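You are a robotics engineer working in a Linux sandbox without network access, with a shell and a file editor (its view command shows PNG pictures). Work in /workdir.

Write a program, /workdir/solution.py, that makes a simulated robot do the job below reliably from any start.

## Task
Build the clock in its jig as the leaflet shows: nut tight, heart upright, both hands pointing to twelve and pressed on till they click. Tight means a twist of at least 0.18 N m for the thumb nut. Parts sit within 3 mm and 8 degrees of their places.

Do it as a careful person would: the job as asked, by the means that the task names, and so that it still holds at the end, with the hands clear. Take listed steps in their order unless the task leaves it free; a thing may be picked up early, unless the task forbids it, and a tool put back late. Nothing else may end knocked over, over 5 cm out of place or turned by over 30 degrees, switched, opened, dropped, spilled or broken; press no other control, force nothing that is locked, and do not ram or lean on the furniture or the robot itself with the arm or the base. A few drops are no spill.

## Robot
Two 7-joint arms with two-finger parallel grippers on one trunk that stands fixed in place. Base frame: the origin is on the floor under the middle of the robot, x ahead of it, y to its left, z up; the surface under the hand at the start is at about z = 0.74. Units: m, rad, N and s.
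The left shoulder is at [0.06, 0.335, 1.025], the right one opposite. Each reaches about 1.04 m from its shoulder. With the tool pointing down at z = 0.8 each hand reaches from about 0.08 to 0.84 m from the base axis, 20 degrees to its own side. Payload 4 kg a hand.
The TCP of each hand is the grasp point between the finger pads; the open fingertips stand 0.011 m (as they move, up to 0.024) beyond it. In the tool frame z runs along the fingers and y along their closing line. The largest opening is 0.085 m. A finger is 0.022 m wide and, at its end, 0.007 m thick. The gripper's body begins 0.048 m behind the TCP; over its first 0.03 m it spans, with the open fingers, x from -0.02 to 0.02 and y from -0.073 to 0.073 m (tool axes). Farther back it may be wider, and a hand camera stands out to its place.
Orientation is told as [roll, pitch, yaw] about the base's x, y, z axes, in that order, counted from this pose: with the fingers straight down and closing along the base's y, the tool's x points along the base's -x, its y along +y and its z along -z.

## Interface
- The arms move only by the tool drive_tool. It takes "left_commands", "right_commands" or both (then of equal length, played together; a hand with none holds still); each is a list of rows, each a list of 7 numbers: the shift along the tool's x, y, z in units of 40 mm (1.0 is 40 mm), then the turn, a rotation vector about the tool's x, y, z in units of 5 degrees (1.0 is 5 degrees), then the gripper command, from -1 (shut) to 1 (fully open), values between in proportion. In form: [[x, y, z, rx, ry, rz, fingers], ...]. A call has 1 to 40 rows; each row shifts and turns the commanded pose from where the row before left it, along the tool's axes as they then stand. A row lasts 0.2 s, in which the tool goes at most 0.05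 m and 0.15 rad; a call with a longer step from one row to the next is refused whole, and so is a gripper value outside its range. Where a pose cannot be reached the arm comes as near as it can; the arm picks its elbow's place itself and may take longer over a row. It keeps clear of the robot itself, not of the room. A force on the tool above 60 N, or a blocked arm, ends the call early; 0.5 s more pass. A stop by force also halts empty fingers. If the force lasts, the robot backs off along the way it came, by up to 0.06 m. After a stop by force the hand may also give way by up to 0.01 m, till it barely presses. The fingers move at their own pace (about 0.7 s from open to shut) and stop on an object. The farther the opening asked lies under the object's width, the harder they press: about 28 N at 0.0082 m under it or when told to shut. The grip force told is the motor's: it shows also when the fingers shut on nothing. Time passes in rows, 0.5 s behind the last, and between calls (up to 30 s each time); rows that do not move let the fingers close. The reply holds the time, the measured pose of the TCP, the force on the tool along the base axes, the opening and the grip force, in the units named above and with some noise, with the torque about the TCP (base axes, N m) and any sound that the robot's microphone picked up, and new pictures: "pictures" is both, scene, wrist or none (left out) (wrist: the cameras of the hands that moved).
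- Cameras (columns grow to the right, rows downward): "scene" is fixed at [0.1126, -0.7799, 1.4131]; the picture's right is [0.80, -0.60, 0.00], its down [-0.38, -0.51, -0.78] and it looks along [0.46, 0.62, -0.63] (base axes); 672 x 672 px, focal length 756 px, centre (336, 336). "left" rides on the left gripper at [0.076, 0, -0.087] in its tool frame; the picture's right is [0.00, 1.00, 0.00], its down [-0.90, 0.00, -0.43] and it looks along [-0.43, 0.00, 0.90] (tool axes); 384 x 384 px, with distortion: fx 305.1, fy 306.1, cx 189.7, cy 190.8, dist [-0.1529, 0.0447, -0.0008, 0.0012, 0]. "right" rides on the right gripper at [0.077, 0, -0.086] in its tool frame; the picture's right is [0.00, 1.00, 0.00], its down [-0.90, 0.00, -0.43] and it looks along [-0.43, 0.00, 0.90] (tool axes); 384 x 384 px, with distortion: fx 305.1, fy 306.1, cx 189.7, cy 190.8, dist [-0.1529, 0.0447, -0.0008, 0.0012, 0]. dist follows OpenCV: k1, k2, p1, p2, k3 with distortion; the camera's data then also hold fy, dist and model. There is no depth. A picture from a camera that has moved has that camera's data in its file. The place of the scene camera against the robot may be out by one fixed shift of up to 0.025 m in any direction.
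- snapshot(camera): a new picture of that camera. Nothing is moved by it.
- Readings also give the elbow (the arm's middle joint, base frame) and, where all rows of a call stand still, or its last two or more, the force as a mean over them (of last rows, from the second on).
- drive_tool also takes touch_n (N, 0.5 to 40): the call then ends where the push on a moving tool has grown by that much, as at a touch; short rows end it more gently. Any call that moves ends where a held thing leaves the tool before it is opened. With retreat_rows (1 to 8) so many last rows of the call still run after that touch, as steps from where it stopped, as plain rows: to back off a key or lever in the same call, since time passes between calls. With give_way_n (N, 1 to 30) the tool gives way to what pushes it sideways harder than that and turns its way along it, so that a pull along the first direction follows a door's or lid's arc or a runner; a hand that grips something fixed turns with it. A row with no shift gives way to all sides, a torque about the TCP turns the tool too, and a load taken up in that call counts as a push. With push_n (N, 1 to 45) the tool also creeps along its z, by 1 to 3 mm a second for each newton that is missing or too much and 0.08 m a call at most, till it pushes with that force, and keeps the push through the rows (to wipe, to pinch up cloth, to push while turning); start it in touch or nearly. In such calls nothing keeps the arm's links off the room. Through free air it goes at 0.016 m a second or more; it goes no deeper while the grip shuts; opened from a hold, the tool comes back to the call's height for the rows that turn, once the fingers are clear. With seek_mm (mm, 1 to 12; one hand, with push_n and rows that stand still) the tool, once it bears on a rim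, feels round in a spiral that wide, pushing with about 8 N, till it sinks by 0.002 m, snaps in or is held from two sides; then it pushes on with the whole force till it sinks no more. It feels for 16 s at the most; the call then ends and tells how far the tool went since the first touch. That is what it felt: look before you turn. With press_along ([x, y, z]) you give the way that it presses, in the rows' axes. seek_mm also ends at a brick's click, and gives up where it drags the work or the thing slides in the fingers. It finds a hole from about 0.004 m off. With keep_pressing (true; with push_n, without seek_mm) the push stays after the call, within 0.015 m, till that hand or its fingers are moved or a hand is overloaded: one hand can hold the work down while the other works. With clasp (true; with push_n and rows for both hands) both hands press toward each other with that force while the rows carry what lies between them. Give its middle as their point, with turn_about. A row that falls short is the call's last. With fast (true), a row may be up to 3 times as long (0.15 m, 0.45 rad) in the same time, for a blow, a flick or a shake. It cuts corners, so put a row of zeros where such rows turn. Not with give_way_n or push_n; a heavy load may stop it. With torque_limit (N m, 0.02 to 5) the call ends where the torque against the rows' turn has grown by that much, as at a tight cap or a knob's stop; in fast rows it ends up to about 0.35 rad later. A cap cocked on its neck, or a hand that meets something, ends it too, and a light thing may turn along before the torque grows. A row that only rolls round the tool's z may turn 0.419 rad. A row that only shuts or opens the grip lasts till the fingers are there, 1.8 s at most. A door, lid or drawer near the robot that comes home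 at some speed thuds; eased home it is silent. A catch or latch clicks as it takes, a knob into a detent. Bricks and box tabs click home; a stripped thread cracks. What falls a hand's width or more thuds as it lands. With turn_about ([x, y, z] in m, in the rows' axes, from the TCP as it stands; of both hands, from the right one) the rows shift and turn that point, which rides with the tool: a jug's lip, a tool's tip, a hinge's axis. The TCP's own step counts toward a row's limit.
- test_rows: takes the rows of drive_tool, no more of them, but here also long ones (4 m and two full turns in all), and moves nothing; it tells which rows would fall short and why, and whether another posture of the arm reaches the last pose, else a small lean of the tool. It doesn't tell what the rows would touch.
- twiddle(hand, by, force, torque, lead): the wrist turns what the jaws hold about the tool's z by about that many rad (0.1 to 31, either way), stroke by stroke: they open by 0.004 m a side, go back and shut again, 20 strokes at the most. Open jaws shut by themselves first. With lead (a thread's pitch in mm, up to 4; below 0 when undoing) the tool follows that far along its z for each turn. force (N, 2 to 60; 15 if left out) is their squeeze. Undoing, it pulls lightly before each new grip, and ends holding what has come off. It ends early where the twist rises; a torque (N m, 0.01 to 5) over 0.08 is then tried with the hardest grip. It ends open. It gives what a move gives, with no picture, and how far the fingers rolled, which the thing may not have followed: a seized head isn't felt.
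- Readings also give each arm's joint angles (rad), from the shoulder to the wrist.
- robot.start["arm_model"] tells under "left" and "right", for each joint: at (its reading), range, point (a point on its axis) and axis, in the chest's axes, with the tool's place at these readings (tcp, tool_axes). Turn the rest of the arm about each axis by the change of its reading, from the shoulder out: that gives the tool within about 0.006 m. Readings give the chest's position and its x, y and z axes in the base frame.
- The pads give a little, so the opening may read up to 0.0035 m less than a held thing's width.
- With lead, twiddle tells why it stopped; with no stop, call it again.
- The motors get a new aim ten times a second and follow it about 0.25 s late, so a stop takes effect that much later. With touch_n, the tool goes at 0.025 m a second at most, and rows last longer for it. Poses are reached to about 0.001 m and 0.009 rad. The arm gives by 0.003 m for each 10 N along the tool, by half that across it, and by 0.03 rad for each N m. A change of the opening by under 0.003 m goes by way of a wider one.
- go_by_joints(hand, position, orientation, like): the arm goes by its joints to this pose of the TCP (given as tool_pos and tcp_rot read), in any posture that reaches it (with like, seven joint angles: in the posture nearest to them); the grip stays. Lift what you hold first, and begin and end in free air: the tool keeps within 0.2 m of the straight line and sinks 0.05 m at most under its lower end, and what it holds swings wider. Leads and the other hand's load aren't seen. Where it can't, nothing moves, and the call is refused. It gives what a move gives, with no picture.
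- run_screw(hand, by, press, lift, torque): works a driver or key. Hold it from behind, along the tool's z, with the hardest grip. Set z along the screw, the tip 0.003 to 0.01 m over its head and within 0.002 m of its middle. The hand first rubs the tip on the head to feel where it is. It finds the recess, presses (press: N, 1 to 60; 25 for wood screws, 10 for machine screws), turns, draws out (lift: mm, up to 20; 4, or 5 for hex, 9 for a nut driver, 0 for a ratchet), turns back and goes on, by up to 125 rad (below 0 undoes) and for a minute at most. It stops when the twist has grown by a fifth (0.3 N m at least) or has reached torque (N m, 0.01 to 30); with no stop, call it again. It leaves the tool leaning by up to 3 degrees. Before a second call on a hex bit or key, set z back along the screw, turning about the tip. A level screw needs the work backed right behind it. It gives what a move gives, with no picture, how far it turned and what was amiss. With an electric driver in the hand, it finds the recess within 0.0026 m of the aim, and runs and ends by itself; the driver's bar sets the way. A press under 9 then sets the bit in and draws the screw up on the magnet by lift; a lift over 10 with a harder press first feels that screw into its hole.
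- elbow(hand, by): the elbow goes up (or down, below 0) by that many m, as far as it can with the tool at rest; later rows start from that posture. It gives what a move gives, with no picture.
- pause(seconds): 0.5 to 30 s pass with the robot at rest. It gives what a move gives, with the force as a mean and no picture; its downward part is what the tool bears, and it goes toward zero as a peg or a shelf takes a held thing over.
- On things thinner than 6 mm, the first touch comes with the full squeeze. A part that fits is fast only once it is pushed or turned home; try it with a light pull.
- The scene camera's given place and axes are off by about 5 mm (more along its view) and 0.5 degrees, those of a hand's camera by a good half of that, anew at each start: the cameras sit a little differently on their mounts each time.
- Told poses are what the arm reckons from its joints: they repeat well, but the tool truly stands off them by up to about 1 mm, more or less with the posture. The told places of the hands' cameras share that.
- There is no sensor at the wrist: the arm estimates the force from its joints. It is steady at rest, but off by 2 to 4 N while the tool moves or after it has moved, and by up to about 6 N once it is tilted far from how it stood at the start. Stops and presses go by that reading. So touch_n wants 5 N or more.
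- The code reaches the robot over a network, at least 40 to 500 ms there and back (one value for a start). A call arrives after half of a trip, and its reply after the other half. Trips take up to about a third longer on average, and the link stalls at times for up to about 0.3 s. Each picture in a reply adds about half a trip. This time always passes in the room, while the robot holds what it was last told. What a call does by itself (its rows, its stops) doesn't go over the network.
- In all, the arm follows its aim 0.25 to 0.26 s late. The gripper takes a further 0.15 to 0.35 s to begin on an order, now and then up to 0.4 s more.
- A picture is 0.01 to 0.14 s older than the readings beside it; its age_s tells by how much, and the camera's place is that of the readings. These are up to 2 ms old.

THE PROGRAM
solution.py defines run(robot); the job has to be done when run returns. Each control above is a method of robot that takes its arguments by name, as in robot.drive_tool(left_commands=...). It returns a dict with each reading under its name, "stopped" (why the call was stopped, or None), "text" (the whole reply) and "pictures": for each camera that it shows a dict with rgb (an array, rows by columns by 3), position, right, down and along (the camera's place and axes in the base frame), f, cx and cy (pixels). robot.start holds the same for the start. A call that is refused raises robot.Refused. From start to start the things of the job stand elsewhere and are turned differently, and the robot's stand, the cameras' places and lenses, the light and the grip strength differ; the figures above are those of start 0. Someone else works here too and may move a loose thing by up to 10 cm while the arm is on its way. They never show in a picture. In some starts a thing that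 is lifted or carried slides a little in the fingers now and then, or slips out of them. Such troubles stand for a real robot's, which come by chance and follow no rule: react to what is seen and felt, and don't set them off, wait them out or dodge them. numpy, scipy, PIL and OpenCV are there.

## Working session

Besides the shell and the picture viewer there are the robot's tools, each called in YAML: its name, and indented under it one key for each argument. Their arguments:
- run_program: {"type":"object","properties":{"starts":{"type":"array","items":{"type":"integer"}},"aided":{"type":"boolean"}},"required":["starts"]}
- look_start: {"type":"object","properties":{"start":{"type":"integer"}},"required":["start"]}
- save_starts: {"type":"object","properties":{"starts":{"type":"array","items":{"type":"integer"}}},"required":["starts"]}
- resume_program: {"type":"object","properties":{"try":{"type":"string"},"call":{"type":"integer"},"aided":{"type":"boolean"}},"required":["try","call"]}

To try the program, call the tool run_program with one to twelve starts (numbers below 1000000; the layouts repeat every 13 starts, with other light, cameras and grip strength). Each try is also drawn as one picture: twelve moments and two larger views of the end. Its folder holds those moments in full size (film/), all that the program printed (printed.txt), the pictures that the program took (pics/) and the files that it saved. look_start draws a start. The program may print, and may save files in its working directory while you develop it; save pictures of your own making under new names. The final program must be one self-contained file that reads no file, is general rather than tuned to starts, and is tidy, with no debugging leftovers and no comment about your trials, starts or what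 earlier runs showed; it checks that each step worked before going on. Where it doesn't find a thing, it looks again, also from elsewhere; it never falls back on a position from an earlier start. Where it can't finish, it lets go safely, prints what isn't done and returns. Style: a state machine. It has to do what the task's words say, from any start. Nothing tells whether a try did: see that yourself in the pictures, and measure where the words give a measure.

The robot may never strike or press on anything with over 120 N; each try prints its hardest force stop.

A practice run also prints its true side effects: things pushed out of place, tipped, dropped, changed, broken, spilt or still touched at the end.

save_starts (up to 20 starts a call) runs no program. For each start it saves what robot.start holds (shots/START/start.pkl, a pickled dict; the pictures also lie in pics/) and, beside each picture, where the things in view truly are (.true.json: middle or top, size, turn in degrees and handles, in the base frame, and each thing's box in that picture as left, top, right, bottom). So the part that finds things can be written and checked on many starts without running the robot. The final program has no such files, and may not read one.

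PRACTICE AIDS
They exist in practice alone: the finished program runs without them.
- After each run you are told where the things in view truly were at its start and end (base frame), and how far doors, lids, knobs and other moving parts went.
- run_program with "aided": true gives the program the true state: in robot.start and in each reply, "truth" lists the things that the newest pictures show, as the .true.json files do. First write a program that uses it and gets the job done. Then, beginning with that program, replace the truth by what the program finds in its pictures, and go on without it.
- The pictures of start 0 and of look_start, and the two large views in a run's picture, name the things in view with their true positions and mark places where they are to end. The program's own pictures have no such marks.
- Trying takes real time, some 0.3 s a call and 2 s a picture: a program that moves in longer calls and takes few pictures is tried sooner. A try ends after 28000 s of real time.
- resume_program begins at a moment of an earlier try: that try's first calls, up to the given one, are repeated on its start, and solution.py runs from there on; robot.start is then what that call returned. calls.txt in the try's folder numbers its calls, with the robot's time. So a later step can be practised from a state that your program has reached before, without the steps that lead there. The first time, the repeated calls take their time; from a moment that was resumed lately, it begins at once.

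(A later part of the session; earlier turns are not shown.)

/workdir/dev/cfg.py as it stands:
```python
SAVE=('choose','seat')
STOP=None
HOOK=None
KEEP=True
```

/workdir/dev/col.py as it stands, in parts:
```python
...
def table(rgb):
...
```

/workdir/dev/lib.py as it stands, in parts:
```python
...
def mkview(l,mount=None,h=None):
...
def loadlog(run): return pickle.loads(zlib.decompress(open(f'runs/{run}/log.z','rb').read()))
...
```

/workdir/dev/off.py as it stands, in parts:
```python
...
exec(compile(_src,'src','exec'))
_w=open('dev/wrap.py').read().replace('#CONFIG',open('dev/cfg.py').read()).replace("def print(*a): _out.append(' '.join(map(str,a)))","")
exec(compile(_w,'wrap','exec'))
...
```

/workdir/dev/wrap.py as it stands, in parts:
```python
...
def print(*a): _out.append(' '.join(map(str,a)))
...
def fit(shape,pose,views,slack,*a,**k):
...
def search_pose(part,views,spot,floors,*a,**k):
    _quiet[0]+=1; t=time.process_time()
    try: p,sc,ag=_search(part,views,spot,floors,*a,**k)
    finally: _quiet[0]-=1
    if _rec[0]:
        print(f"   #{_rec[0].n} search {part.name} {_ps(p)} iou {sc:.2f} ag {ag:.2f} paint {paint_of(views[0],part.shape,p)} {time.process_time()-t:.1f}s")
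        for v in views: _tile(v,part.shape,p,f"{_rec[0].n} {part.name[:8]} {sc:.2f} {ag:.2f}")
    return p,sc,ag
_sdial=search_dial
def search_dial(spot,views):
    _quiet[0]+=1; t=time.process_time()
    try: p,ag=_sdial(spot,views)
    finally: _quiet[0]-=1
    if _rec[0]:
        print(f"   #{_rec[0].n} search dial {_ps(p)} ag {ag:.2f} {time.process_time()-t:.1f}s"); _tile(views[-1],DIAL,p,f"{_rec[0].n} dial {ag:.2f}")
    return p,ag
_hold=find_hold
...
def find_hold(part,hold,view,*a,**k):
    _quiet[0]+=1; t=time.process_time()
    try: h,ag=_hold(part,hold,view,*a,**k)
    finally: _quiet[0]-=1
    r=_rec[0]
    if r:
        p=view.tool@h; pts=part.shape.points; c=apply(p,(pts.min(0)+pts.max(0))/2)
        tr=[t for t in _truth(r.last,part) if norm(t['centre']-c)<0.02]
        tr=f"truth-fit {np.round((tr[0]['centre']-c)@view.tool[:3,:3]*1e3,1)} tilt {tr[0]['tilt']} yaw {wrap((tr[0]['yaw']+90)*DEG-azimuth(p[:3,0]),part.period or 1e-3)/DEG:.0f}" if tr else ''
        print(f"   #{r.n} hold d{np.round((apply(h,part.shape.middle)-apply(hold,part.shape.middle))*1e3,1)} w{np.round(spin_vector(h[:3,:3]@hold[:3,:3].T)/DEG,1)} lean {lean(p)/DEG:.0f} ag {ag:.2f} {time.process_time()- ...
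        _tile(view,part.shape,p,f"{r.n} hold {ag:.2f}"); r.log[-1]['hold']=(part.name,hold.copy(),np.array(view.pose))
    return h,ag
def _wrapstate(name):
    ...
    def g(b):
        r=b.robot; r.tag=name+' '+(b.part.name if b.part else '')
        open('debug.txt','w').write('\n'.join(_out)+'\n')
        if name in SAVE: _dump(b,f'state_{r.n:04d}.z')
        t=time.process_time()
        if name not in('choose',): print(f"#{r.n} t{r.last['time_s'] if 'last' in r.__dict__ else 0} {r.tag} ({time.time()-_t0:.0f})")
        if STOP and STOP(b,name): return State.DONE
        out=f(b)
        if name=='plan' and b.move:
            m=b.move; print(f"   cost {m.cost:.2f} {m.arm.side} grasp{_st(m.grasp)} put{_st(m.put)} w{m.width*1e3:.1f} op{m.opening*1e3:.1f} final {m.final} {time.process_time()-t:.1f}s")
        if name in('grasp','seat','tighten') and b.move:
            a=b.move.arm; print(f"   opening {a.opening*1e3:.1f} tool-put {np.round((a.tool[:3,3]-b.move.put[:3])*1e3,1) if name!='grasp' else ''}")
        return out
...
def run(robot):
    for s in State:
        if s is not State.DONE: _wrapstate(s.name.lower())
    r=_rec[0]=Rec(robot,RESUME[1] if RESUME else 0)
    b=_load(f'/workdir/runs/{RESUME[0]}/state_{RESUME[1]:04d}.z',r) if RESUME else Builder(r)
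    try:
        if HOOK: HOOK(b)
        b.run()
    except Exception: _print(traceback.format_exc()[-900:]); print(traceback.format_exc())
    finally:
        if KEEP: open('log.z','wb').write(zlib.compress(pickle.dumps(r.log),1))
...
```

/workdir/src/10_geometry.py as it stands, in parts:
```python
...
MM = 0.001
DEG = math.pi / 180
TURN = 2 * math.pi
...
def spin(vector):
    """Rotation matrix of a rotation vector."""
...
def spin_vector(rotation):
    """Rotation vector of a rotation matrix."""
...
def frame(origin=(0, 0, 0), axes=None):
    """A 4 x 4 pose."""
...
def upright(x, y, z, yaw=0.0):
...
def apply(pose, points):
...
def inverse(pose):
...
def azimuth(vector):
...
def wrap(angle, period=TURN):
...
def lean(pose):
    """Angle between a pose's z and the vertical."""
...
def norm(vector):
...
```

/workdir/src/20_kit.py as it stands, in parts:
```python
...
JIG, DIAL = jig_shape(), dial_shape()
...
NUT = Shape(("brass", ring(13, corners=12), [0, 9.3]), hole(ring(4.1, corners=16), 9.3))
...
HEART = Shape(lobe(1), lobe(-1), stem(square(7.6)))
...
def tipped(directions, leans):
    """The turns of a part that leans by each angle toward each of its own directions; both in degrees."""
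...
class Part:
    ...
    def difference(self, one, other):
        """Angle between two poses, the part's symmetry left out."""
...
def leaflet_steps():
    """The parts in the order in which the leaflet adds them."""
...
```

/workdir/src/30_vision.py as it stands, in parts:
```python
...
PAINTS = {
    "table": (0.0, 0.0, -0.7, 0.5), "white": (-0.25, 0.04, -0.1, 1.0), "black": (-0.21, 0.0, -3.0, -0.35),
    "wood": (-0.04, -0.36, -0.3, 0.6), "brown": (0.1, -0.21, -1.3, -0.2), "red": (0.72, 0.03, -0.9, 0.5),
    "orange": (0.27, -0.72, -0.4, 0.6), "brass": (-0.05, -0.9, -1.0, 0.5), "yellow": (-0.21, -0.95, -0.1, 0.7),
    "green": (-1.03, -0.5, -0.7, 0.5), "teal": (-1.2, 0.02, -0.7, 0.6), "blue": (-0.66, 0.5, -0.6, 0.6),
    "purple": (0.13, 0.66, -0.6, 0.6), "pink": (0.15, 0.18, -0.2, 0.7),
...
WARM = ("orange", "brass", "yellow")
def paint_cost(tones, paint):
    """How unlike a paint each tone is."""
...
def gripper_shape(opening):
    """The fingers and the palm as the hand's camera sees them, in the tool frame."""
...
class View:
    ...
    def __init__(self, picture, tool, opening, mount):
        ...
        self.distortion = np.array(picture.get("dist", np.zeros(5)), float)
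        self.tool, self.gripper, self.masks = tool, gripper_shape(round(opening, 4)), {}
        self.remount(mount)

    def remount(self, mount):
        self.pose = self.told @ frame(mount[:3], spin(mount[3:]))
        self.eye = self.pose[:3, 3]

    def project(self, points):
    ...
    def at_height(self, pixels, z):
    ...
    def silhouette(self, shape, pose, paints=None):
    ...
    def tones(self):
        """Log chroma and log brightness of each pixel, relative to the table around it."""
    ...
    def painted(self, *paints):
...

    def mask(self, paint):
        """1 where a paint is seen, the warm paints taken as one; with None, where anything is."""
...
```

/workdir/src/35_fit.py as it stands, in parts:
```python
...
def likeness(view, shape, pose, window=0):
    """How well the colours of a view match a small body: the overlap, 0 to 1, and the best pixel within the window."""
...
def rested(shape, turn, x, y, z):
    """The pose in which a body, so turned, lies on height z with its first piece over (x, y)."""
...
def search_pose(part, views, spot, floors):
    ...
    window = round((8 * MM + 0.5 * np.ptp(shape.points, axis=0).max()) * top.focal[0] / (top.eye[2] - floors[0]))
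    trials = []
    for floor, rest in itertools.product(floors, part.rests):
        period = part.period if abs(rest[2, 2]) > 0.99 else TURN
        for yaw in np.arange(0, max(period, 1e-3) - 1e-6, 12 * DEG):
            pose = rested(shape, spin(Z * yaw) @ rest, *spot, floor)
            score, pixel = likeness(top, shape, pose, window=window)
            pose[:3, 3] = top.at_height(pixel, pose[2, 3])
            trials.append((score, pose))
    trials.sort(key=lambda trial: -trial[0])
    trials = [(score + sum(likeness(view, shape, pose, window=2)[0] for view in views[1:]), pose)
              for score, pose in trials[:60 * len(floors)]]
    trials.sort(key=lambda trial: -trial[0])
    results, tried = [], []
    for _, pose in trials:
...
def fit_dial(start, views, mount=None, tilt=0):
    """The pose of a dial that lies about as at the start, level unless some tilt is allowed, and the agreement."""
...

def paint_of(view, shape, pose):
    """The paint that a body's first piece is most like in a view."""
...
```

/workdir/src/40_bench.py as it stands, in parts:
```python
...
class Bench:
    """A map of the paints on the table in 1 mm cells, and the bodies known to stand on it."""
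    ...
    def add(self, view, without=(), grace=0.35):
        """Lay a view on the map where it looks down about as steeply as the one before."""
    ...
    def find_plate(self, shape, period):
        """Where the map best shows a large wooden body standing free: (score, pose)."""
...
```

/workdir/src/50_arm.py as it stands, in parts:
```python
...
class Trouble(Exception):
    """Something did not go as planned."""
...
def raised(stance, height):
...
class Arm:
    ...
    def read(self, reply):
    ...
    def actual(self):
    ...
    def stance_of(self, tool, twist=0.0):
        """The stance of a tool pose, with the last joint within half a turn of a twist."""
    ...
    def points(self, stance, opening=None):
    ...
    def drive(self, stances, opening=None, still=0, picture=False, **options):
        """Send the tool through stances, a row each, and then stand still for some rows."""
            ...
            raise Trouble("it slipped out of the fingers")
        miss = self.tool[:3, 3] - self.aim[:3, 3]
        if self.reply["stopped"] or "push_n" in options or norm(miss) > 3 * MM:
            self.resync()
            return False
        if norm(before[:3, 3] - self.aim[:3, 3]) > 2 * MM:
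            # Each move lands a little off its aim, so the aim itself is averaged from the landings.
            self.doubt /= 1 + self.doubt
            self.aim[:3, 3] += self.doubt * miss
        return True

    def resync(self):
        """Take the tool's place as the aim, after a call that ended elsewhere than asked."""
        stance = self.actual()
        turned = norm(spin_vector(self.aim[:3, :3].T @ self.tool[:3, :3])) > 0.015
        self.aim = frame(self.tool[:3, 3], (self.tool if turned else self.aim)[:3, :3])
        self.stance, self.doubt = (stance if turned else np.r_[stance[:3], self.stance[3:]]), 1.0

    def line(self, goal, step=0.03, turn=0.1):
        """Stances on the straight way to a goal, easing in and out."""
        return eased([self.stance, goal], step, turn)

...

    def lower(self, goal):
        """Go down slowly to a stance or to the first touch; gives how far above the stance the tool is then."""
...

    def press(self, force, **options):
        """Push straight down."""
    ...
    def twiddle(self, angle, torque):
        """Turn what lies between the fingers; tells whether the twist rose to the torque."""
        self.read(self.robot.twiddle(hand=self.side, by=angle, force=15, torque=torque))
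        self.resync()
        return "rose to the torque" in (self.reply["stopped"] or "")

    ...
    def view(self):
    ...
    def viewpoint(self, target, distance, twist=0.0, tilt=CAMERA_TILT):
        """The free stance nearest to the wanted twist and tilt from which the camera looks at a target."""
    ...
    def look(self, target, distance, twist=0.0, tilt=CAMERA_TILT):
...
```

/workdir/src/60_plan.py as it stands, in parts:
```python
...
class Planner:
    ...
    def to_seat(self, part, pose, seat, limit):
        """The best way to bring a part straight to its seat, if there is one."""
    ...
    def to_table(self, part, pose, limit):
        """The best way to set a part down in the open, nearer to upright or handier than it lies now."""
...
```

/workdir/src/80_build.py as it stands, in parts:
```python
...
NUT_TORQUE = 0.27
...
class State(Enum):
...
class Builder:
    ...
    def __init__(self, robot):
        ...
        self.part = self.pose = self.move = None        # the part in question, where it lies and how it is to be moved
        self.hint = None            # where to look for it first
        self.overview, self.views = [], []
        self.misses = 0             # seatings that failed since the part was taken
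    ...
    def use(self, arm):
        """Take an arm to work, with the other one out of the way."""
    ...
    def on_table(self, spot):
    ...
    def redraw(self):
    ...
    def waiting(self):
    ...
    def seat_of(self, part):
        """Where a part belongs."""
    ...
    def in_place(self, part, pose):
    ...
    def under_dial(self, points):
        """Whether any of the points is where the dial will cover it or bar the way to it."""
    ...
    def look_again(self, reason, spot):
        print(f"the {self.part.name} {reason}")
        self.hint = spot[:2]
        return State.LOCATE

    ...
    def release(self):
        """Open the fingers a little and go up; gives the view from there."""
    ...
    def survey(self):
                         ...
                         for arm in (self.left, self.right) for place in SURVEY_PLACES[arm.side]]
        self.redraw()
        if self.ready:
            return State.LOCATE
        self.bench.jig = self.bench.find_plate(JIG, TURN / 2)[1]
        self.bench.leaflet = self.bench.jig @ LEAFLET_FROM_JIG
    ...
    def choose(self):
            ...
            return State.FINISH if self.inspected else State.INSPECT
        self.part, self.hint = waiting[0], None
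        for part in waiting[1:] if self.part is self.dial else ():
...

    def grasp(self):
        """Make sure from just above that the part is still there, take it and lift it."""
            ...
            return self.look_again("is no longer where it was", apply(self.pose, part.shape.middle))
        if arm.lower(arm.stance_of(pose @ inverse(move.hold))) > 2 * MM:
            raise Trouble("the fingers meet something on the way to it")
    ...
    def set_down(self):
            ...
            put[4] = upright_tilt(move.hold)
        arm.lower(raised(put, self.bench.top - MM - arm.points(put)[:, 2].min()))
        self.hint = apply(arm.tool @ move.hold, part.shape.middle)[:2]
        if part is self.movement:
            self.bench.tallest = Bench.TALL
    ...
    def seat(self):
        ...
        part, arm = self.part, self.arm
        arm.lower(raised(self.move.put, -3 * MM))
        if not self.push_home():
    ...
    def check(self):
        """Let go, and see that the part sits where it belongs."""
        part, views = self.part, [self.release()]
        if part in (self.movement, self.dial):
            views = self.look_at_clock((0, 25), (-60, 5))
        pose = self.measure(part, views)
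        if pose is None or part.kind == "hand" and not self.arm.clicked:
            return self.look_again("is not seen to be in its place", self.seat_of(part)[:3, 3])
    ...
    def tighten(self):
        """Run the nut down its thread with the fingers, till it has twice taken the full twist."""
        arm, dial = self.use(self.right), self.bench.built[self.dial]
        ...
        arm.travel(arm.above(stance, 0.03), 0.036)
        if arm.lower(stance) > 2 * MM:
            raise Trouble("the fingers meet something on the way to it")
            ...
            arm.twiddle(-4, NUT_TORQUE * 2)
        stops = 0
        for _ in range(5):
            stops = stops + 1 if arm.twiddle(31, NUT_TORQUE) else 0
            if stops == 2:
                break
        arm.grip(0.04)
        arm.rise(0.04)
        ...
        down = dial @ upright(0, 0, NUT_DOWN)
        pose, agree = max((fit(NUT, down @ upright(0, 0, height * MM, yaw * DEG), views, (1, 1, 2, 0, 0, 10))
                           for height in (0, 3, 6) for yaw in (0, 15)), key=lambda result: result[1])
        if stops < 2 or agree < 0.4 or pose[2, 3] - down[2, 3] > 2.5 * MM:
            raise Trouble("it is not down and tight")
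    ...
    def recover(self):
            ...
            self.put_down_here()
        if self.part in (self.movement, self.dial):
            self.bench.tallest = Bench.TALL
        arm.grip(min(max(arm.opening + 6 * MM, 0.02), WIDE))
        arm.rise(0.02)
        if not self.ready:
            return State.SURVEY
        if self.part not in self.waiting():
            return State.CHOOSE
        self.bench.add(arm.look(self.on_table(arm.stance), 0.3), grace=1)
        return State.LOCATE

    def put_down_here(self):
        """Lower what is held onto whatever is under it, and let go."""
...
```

```bash
cd /workdir && cat > dev/ed.py <<'P'
def sub(f,a,b,n=1):
    f='/workdir/'+f if not f.startswith('/') else f
    s=open(f).read(); assert s.count(a)>=1,(f,a); open(f,'w').write(s.replace(a,b) if n==0 else s.replace(a,b,n))
def between(f,a,b,new):
    f='/workdir/'+f if not f.startswith('/') else f
    s=open(f).read(); i=s.index(a); j=s.index(b,i) if b else len(s); open(f,'w').write(s[:i]+new+s[j:])
G,K,V,F,B,A,PL,BU=['src/'+n+'.py' for n in '10_geometry 20_kit 30_vision 35_fit 40_bench 50_arm 60_plan 80_build'.split()]
W='dev/wrap.py'
P
python3 - <<'P'
exec(open('/workdir/dev/ed.py').read())
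sub(V,"self.tool, self.gripper, self.masks = tool, gripper_shape(round(opening, 4)), {}","self.tool, self.gripper = tool, gripper_shape(round(opening, 4))")
sub(V,'''        self.eye = self.pose[:3, 3]
''','''        self.eye, self.masks = self.pose[:3, 3], {}
        for outdated in ("free", "labels"):
            vars(self).pop(outdated, None)
''')
sub(V,'''    def mask(self, paint):''','''    def largest(self, *paints):
        """The middle pixel of the largest patch of these paints, if there is any."""
        count, _, stats, middles = cv2.connectedComponentsWithStats(np.uint8(self.painted(*paints)))
        return middles[1 + stats[1:, cv2.CC_STAT_AREA].argmax()] if count > 1 else None

    def mask(self, paint):''')
between(F,'''    trials = []
    for floor, rest in''','''    results, tried = [], []''','''    trials = []
    for rest in part.rests:
        period = part.period if abs(rest[2, 2]) > 0.99 else TURN
        for yaw in np.arange(0, max(period, 1e-3) - 1e-6, 12 * DEG):
            pose = rested(shape, spin(Z * yaw) @ rest, *spot, np.mean(floors))
            trials.append((*likeness(top, shape, pose, window=window), pose))
    ranked = sorted(trials, key=lambda trial: -trial[0])[:40]
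    trials = []
    for (score, pixel, pose), floor in itertools.product(ranked, floors):
        pose = frame(top.at_height(pixel, pose[2, 3] + floor - np.mean(floors)), pose[:3, :3])
        trials.append((score + sum(likeness(view, shape, pose, window=2)[0] for view in views[1:]), pose))
    trials.sort(key=lambda trial: -trial[0])
''')
between(F,'def search_dial','def paint_of','''def search_dial(views, table):
    """The pose of the dial, lying on the table or propped on something, and the agreement."""
    hub, best = views[0].largest(*WARM), (None, 0.0)
    starts = [(0, np.eye(3)), *itertools.product((14, 28, 44), tipped(range(0, 360, 60), (0, 13)))]
    for height, turn in starts if hub is not None else ():
        start = frame(views[0].at_height(hub, table + (height + 19) * MM), turn) @ frame(-19 * MM * Z)
        best = max(best, fit_dial(start, views, tilt=8 if height else 0), key=lambda result: result[1])
        if best[1] > 0.8:
            break
    return best


''')
between(F,'def paint_of',None,'''def has_paint(view, part, pose):
    """Whether a view shows the part's own paint where it is taken to be; brass passes for any warm paint."""
    inside = cv2.erode(np.uint8(view.silhouette(part.shape, pose, [part.paint]) & view.free), np.ones((5, 5))) > 0
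    tone = np.median(view.tones[inside], axis=0) if inside.any() else np.zeros(3)
    paint = min(set(PAINTS) - {"brass"}, key=lambda paint: paint_cost(tone, paint))
    return paint == part.paint or part.paint == "brass" and paint in WARM


def find_hold(part, hold, view):
    """How a part sits in the fingers now: its pose in the tool frame, and the agreement.

    It is taken to sit as it was gripped unless the view shows clearly that it has slid down or turned.
    """
    shape, held = part.shape, view.tool @ hold
    axes, pivot = spin(Z * (azimuth(view.tool[:3, 1]) - 90 * DEG)), apply(held, shape.middle)
    large, twisty = part.kind in ("movement", "dial"), part.kind in ("dial", "hand") or shape is HEART

    def rated(pose, agree, bonus):
        return agree + (0.0 if part.kind == "dial" else likeness(view, shape, pose)[0]) + bonus, pose, agree

    pose, agree = fit(shape, held, [view], (0.4, 0.6, 0.3 * large, 0, 0.3 * large, 2 * twisty), (4, 3, 2, 1.5), axes=axes)
    results = [rated(pose, agree, 0.15 - 0.1 * max(0.0, norm(apply(pose, shape.middle) - pivot) / MM - 2))]
    for sink, pitch, twist in itertools.product((0, 4, 8, 12), (0, -10, 10), (0, -11, 11) if twisty else (0,)):
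        turn = spin(axes[:, 1] * pitch * DEG) @ spin(held[:3, 2] * twist * DEG)
        start = frame(pivot - sink * MM * Z, turn) @ frame(-pivot) @ held
        slack = (1 if large else 0.1, 0.6, 3, large, 5 if large or pitch else 0, 6 * twisty)
        pose, agree = fit(shape, start, [view], slack, (10, 6, 3, 2, 1.5), axes=axes)
        sunk, turned = pivot[2] - apply(pose, shape.middle)[2], part.difference(pose, held)
        if sunk > -2 * MM and turned < 25 * DEG and (sunk > 2.5 * MM or turned > 4 * DEG):
            results.append(rated(pose, agree, -0.06 * bool(pitch)))
    _, pose, agree = max(results, key=lambda result: result[0])
    return inverse(view.tool) @ pose, agree
''')
between(A,'        miss = self.tool[:3, 3] - self.aim[:3, 3]','    def line(','''        miss = self.tool[:3, 3] - self.aim[:3, 3]
        if self.reply["stopped"] or "push_n" in options or norm(miss) > 12 * MM:
            self.resync()
            return False
        distance = norm(before[:3, 3] - self.aim[:3, 3])
        if distance > 2 * MM:
            # The aim is reckoned from the landings, each a little off it; it is the less sure the longer the way.
            self.doubt = 1 - 1 / (1 + self.doubt + (distance / 0.08) ** 2)
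            self.aim[:3, 3] += self.doubt * miss
            self.stance[:3] = self.aim[:3, 3]
        return True

    def resync(self):
        """Take the tool's place as the aim, after a call that ended elsewhere than asked."""
        stance = self.actual()
        turned = norm(spin_vector(self.aim[:3, :3].T @ self.tool[:3, :3])) > 0.02
        self.aim = frame(self.tool[:3, 3], (self.tool if turned else self.aim)[:3, :3])
        self.stance, self.doubt = (stance if turned else np.r_[stance[:3], self.stance[3:]]), 10.0

''')
between(A,'    def lower(','    def press(','''    def lower(self, goal, near=2 * MM):
        """Go down slowly to a stance or to a touch that is felt twice; tells whether it came near the stance."""
        for _ in range(4):
            before = self.tool[2, 3]
            self.drive(self.line(goal, 4 * MM), touch_n=6)
            if self.tool[2, 3] - goal[2] < near or before - self.tool[2, 3] < 1.5 * MM:
                break
        return self.tool[2, 3] - goal[2] < near

''')
sub(A,'''        """Turn what lies between the fingers; tells whether the twist rose to the torque."""''','''        """Turn what lies between the fingers; tells whether it took the torque and turned no farther."""''')
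sub(A,'''return "rose to the torque" in (self.reply["stopped"] or "")''','''return "rose to the torque" in (self.reply["stopped"] or "") and abs(self.reply["fingers rolled"]) < 0.15''')
sub(BU,'''        if arm.lower(arm.stance_of(pose @ inverse(move.hold))) > 2 * MM:''','''        if not arm.lower(arm.stance_of(pose @ inverse(move.hold))):''')
sub(BU,'''        if arm.lower(stance) > 2 * MM:''','''        if not arm.lower(stance):''')
sub(BU,'''        arm.lower(raised(self.move.put, -3 * MM))''','''        arm.lower(raised(self.move.put, -3 * MM), near=6 * MM)''')
sub(BU,'''arm.points(put)[:, 2].min()))''','''arm.points(put)[:, 2].min()), near=3 * MM)''')
sub(BU,'''        stops = 0
        for _ in range(5):
            stops = stops + 1 if arm.twiddle(31, NUT_TORQUE) else 0
            if stops == 2:
                break
''','''        tight = any(arm.twiddle(31, NUT_TORQUE) for _ in range(10))
''')
sub(BU,"if stops < 2 or agree","if not tight or agree")
sub(BU,"till it has twice taken the full twist","till it takes the full twist and turns no more")
sub(BU,'''        pose, agree = max((fit(NUT, down @ upright(0, 0, height * MM, yaw * DEG), views, (1, 1, 2, 0, 0, 10))
                           for height in (0, 3, 6) for yaw in (0, 15)), key=lambda result: result[1])''','''        pose, agree = fit(NUT, down @ upright(0, 0, 3 * MM), views, (1, 1, 3, 0, 0, 10))''')
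# hints
sub(BU,'''        self.hint = None            # where to look for it first
''','''        self.hints = {}             # where to look first for a part
        self.clicked = set()        # the hands that were heard to click
''')
sub(BU,"        self.hint = spot[:2]\n","        self.hints[self.part] = spot[:2]\n")
between(BU,"        self.part, self.hint = waiting[0], None","    def grasp(",'''        self.part = waiting[0]
        for part in self.steps[2:] if self.part in (self.movement, self.dial) else ():
            reach = 0.106 + np.ptp(part.shape.points[:, 0]) / 2
            near = [spot for spot in self.bench.spots(part) if norm(spot - self.bench.jig[:2, 3]) < reach]
            if near and part not in self.tidied:
                self.tidied.add(part)
                self.part, self.hints[part] = part, near[0]
                break
        return State.LOCATE

    def locate(self):
        """Look closely at the places where the part may be, until it is found."""
        part, tried = self.part, []
        due = part is self.waiting()[0]
        while len(tried) < (7 if due else 1):
            if part in self.hints:
                spots = [self.hints.pop(part)]
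            elif part is self.dial:
                spots = [self.bench.find_plate(DIAL, DEG)[1][:2, 3], self.bench.jig[:2, 3]]
            else:
                spots = self.bench.spots(part)
            spot = next((spot for spot in spots if all(norm(spot - old) > 0.012 for old in tried)), None)
            if spot is None:
                break
            tried.append(spot)
            self.pose = self.examine(spot)
            if self.pose is not None:
                return State.PLAN
        return State.SURVEY if due else State.CHOOSE

    def examine(self, spot):
        """The pose of the part if it lies near the spot, from a view from above and one aslant."""
        part, floors = self.part, self.bench.floors(spot)
        at_seat = part is self.waiting()[0] and norm(self.seat_of(part)[:2, 3] - spot) < 0.015
        if at_seat:
            floors += [self.seat_of(part)[2, 3] + height * MM for height in (0, min(part.entry, 10))]
        target = np.r_[spot, np.mean(floors) + 0.01]
        distance = 0.24 if part in (self.movement, self.dial) else 0.19
        arm = self.use(min(self.arms, key=lambda arm: arm.viewpoint(target, distance)[1] + 40 * arm.shyness))
        self.views = [arm.look(target, distance)]
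        self.bench.add(self.views[0])
        if part is not self.dial and not at_seat:
            spot = min(self.bench.spots(part), key=lambda other: norm(other - spot), default=None)
            if spot is None or norm(spot - target[:2]) > 0.035:
                return None
        slant = min((-5 * DEG, 55 * DEG), key=lambda tilt: arm.viewpoint(target, distance, 0, tilt)[1])
        self.views.append(arm.look(target, distance, 0, slant))
        if part is self.dial:
            pose, agree = search_dial(self.views, self.bench.top)
            return pose if agree > 0.6 else None
        pose, score, agree = search_pose(part, self.views, spot, floors)
        return pose if score > 0.45 and agree > 0.45 and has_paint(self.views[0], part, pose) else None

    def plan(self):
        """Choose a move to the seat or, if there is no good one, to a handier place on the table."""
        part, pose = self.part, self.pose
        due = part is self.waiting()[0]
        if not due and not self.under_dial(apply(pose, part.shape.points)):
            return State.CHOOSE
        if due and self.in_place(part, pose) and (part.kind != "hand" or part in self.clicked):
            self.bench.built[part] = pose
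            return State.CHOOSE
        self.bench.add(self.views[0], without=[(part.shape, pose)])
        limit = 6 + 3 * self.visits[State.SET_DOWN, part]
        move = due and self.planner.to_seat(part, pose, self.seat_of(part), limit) or self.planner.to_table(part, pose, 25)
        self.bench.add(self.views[0])
        if move is None:
            raise Trouble("there is no way to take it")
        self.move = move
        return State.GRASP

''')
sub(BU,"        self.hint = apply(arm.tool @ move.hold, part.shape.middle)[:2]\n","        self.hints[part] = apply(arm.tool @ move.hold, part.shape.middle)[:2]\n")
sub(BU,'''        part, views = self.part, [self.release()]
''','''        part = self.part
        if self.arm.clicked:
            self.clicked.add(part)
        views = [self.release()]
''')
sub(BU,'part.kind == "hand" and not self.arm.clicked:','part.kind == "hand" and part not in self.clicked:')
sub(BU,'''        if self.part in (self.movement, self.dial):
            self.bench.tallest = Bench.TALL
        arm.grip''','''        if self.part in (self.movement, self.dial):
            self.bench.tallest = Bench.TALL
            self.tidied.clear()
        arm.grip''')
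between(BU,'''        if self.part not in self.waiting():
            return State.CHOOSE
''','    def put_down_here','''        if self.part in self.waiting():
            here = arm.stance[:2].copy()
            self.bench.add(arm.look(self.on_table(here), 0.3), grace=1)
            near = [spot for spot in self.bench.spots(self.part) if norm(spot - here) < 0.12 and self.part is not self.dial]
            self.hints[self.part] = min(near, key=lambda spot: norm(spot - here), default=here)
        return State.CHOOSE

''')
sub(BU,'''        self.redraw()
        self.ready = True
''','''        self.redraw()
        self.bench.add(views[0])
        self.ready = True
''')
sub(W,"paint {paint_of(views[0],part.shape,p)}","paint {has_paint(views[0],part,p)}")
sub(W,"def search_dial(spot,views):","def search_dial(views,spot):"); sub(W,"_sdial(spot,views)","_sdial(views,spot)")
sub(W,"    if _rec[0]:\n        print(f\"   #{_rec[0].n} search dial","    if _rec[0] and p is not None:\n        print(f\"   #{_rec[0].n} search dial")
sub(W,"if name=='plan' and b.move:","if name=='plan' and out is State.GRASP:")
sub(W,"(part.name,hold.copy(),np.array(view.pose))","(part.name,hold.copy(),np.array(view.pose))")
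P
cat > dev/th.py <<'P'
exec(open('dev/off.py').read())
parts={p.name:p for p in leaflet_steps()}
for run in sys.argv[1:]:
  seen=Counter()
  for l in loadlog(run):
    if 'hold' not in l: continue
    name,hold,pose=l['hold']; part=parts[name]; seen[name]+=1
    v=mkview(l); v.pose=pose; v.eye=pose[:3,3]
    T=l['truth']; T=T['things'] if isinstance(T,dict) else T
    pts=part.shape.points; mid=(pts.min(0)+pts.max(0))/2
    c0=apply(v.tool@hold,mid); tr=[t for t in T if norm(t['centre']-c0)<0.02]
    if not tr or (seen[name]>6 and l['n'] not in(207,215,226,309,279)): continue
    h,ag=_hold(part,hold,v); p=v.tool@h; c=apply(p,mid); ax=spin(Z*(azimuth(v.tool[:3,1])-90*DEG)); t=tr[0]
    print(run[4:],l['n'],name[:9],'true slide',np.round((t['centre']-c0)@ax*1e3,1),'tilt',t['tilt'],'was',round(lean(v.tool@hold)/DEG),'| err',np.round((t['centre']-c)@ax*1e3,1),'lean',round(lean(p)/DEG),'yawerr',round(wrap((t['yaw']+90)*DEG-azimuth(p[:3,0]),part.period or 1e-3)/DEG),'ag',round(ag,2))
P
python3 dev/th.py 012_start0 012_start7 012_start4 012_start5 012_start2
```

```text
start0 32 movement true slide [ 0.5 -0.7  0.1] tilt 0 was 0 | err [ 0.1 -1.7  0.9] lean 0 yawerr 0 ag 0.71
start0 45 movement true slide [ 6.  -0.1 -3. ] tilt 13 was 0 | err [ 0.3 -1.1 -0.3] lean 13 yawerr 0 ag 0.78
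start0 60 blue peg  true slide [-0.5 -0.5  0.9] tilt 2 was 0 | err [-0.8 -1.5  0.9] lean 0 yawerr 0 ag 0.87
start0 78 dial true slide [ 1.  -0.1 -1.2] tilt 0 was 0 | err [ 0.8 -0.5 -0.6] lean 1 yawerr 1 ag 0.91
start0 95 thumb nut true slide [-0.8  0.2 -0.4] tilt 0 was 0 | err [-0.  -1.  -0.4] lean 0 yawerr 9 ag 0.74
start0 117 square pe true slide [-0.4  0.4 -0.3] tilt 0 was 0 | err [ 0.9 -1.1 -0.3] lean 0 yawerr 0 ag 0.98
start0 135 square pe true slide [ 0.6 -0.5  0.5] tilt 2 was 0 | err [ 0.1 -1.1  0.5] lean 0 yawerr 0 ag 0.61
start0 143 square pe true slide [ 0.1 -1.5 -0.4] tilt 4 was 0 | err [ 0.5 -1.8 -0.4] lean 0 yawerr 0 ag 0.77
start0 153 square pe true slide [ 0.2 -0.4  0.3] tilt 1 was 0 | err [-0.4 -1.6  0.3] lean 0 yawerr 0 ag 0.77
start0 161 square pe true slide [ 0.4 -1.5 -0.2] tilt 3 was 0 | err [ 0.1 -1.5 -0.2] lean 0 yawerr 1 ag 0.98
start0 171 square pe true slide [-0.3 -0.2 -0.3] tilt 0 was 0 | err [-0.6 -0.6 -0.3] lean 0 yawerr 0 ag 0.48
start0 207 square pe true slide [0.2 0.3 0.3] tilt 0 was 0 | err [-0.6 -0.4  0.3] lean 0 yawerr 0 ag 0.69
start0 215 square pe true slide [-0.6 -1.4  3.2] tilt 29 was 0 | err [ 0.4 -1.   3.2] lean 0 yawerr 0 ag 0.75
start0 226 square pe true slide [ 0.2  0.1 -3.5] tilt 1 was 0 | err [ 0.3 -1.   0.7] lean 2 yawerr -1 ag 0.82
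start0 309 square pe true slide [ 0.8 -0.1 -0.5] tilt 2 was 0 | err [ 1.2 -1.4 -1.2] lean 5 yawerr 0 ag 0.74
start7 31 movement true slide [ 0.2  0.2 -5.1] tilt 0 was 0 | err [ 0.1 -0.7  1.5] lean 1 yawerr 0 ag 0.61
start7 46 square pe true slide [-0.1 -0.6 -1.9] tilt 90 was 90 | err [ 0.8 -0.8 -1.9] lean 90 yawerr 3 ag 0.54
start7 60 dial true slide [ 1.3 -0.7  0.8] tilt 0 was 0 | err [-0.4 -0.9  0.8] lean 0 yawerr 0 ag 0.83
start7 77 thumb nut true slide [ 0.8  0.5 -1.4] tilt 0 was 0 | err [ 1.1 -0.4 -1.4] lean 0 yawerr 0 ag 0.72
start7 100 square pe true slide [-1.6  0.1 -0.4] tilt 1 was 0 | err [-1.4 -0.1 -0.4] lean 0 yawerr 0 ag 0.66
start7 111 square pe true slide [ 0.1 -0.2  0.4] tilt 0 was 0 | err [ 0.4 -0.1  0.4] lean 0 yawerr 0 ag 0.26
start7 127 square pe true slide [0.  0.  0.3] tilt 0 was 0 | err [ 1.  -1.4  0.3] lean 0 yawerr 1 ag 0.78
start7 135 square pe true slide [-0.4 -1.  -2.6] tilt 6 was 0 | err [ 0.2 -1.3 -2. ] lean 7 yawerr 0 ag 0.99
start7 145 square pe true slide [ 0.6 -0.1 -0.1] tilt 1 was 0 | err [ 0.4 -0.3 -0.1] lean 0 yawerr 0 ag 0.5
start7 207 square pe true slide [ 0.8 -0.9  0.7] tilt 4 was 0 | err [ 0.6 -1.   0.7] lean 0 yawerr 0 ag 0.73
start7 279 square pe true slide [ 1.2 -0.9 -0.2] tilt 4 was 0 | err [ 0.6 -1.2 -0.2] lean 0 yawerr 0 ag 0.57
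start4 29 movement true slide [-0.1  0.6  0.1] tilt 0 was 0 | err [-0.9  0.4  0. ] lean 0 yawerr 0 ag 0.52
start4 48 dial true slide [0.2 0.1 0.1] tilt 0 was 0 | err [ 0.   0.3 -0.1] lean 0 yawerr -1 ag 0.89
start4 68 thumb nut true slide [ 1.1 -0.4 -0.6] tilt 1 was 0 | err [ 1.3  0.2 -0.6] lean 0 yawerr -9 ag 0.73
start4 85 thumb nut true slide [-0.7  0.5 -0.1] tilt 0 was 0 | err [-0.9  0.5 -0.1] lean 0 yawerr 0 ag 0.9
start4 108 square pe true slide [-1.   1.   0.7] tilt 0 was 0 | err [-1.2  0.2  0.7] lean 0 yawerr 0 ag 0.67
start4 127 square pe true slide [ 0.3 -0.   0.4] tilt 0 was 0 | err [ 0.4 -0.1  0.4] lean 0 yawerr -1 ag 0.94
start4 145 square pe true slide [ 1.  -0.4 -0.1] tilt 1 was 1 | err [ 1.4 -0.5 -0.1] lean 1 yawerr -1 ag 0.74
start4 159 square pe true slide [-3.1  0.2 -0.4] tilt 11 was 2 | err [-2.1 -0.4  1.3] lean 13 yawerr 0 ag 0.64
start4 167 square pe true slide [-2.2  0.1  0.8] tilt 1 was 1 | err [-2.   0.1  0.8] lean 1 yawerr 0 ag 0.69
start4 177 square pe true slide [-1.7  1.1 -0. ] tilt 12 was 0 | err [-0.8  0.3 -0.3] lean 13 yawerr 0 ag 0.72
start4 215 square pe true slide [-0.2  1.1 -0.1] tilt 90 was 89 | err [-0.5  0.3 -0.1] lean 89 yawerr 28 ag 0.76
start4 279 square pe true slide [ 0.5  0.4 -0.4] tilt 4 was 1 | err [ 0.5  0.3 -0.4] lean 1 yawerr 0 ag 0.72
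start5 31 movement true slide [-1.4 -0.6 -0.4] tilt 0 was 0 | err [-0.  -1.2  0. ] lean 0 yawerr 1 ag 0.53
start5 48 pink peg  true slide [ 1.1  0.7 -0.3] tilt 0 was 0 | err [ 0.1 -0.7  1.2] lean 9 yawerr 0 ag 0.91
start5 62 dial true slide [ 1.3  0.5 -0.9] tilt 0 was 0 | err [-1.2 -0.1 -1. ] lean 1 yawerr 0 ag 0.91
start2 41 movement true slide [ 1.1  0.2 -1.2] tilt 0 was 0 | err [ 1.2 -0.1 -0.4] lean 0 yawerr 0 ag 0.77
start2 60 dial true slide [0.6 0.4 0. ] tilt 0 was 0 | err [ 0.4  0.6 -0. ] lean 0 yawerr 0 ag 0.75
```

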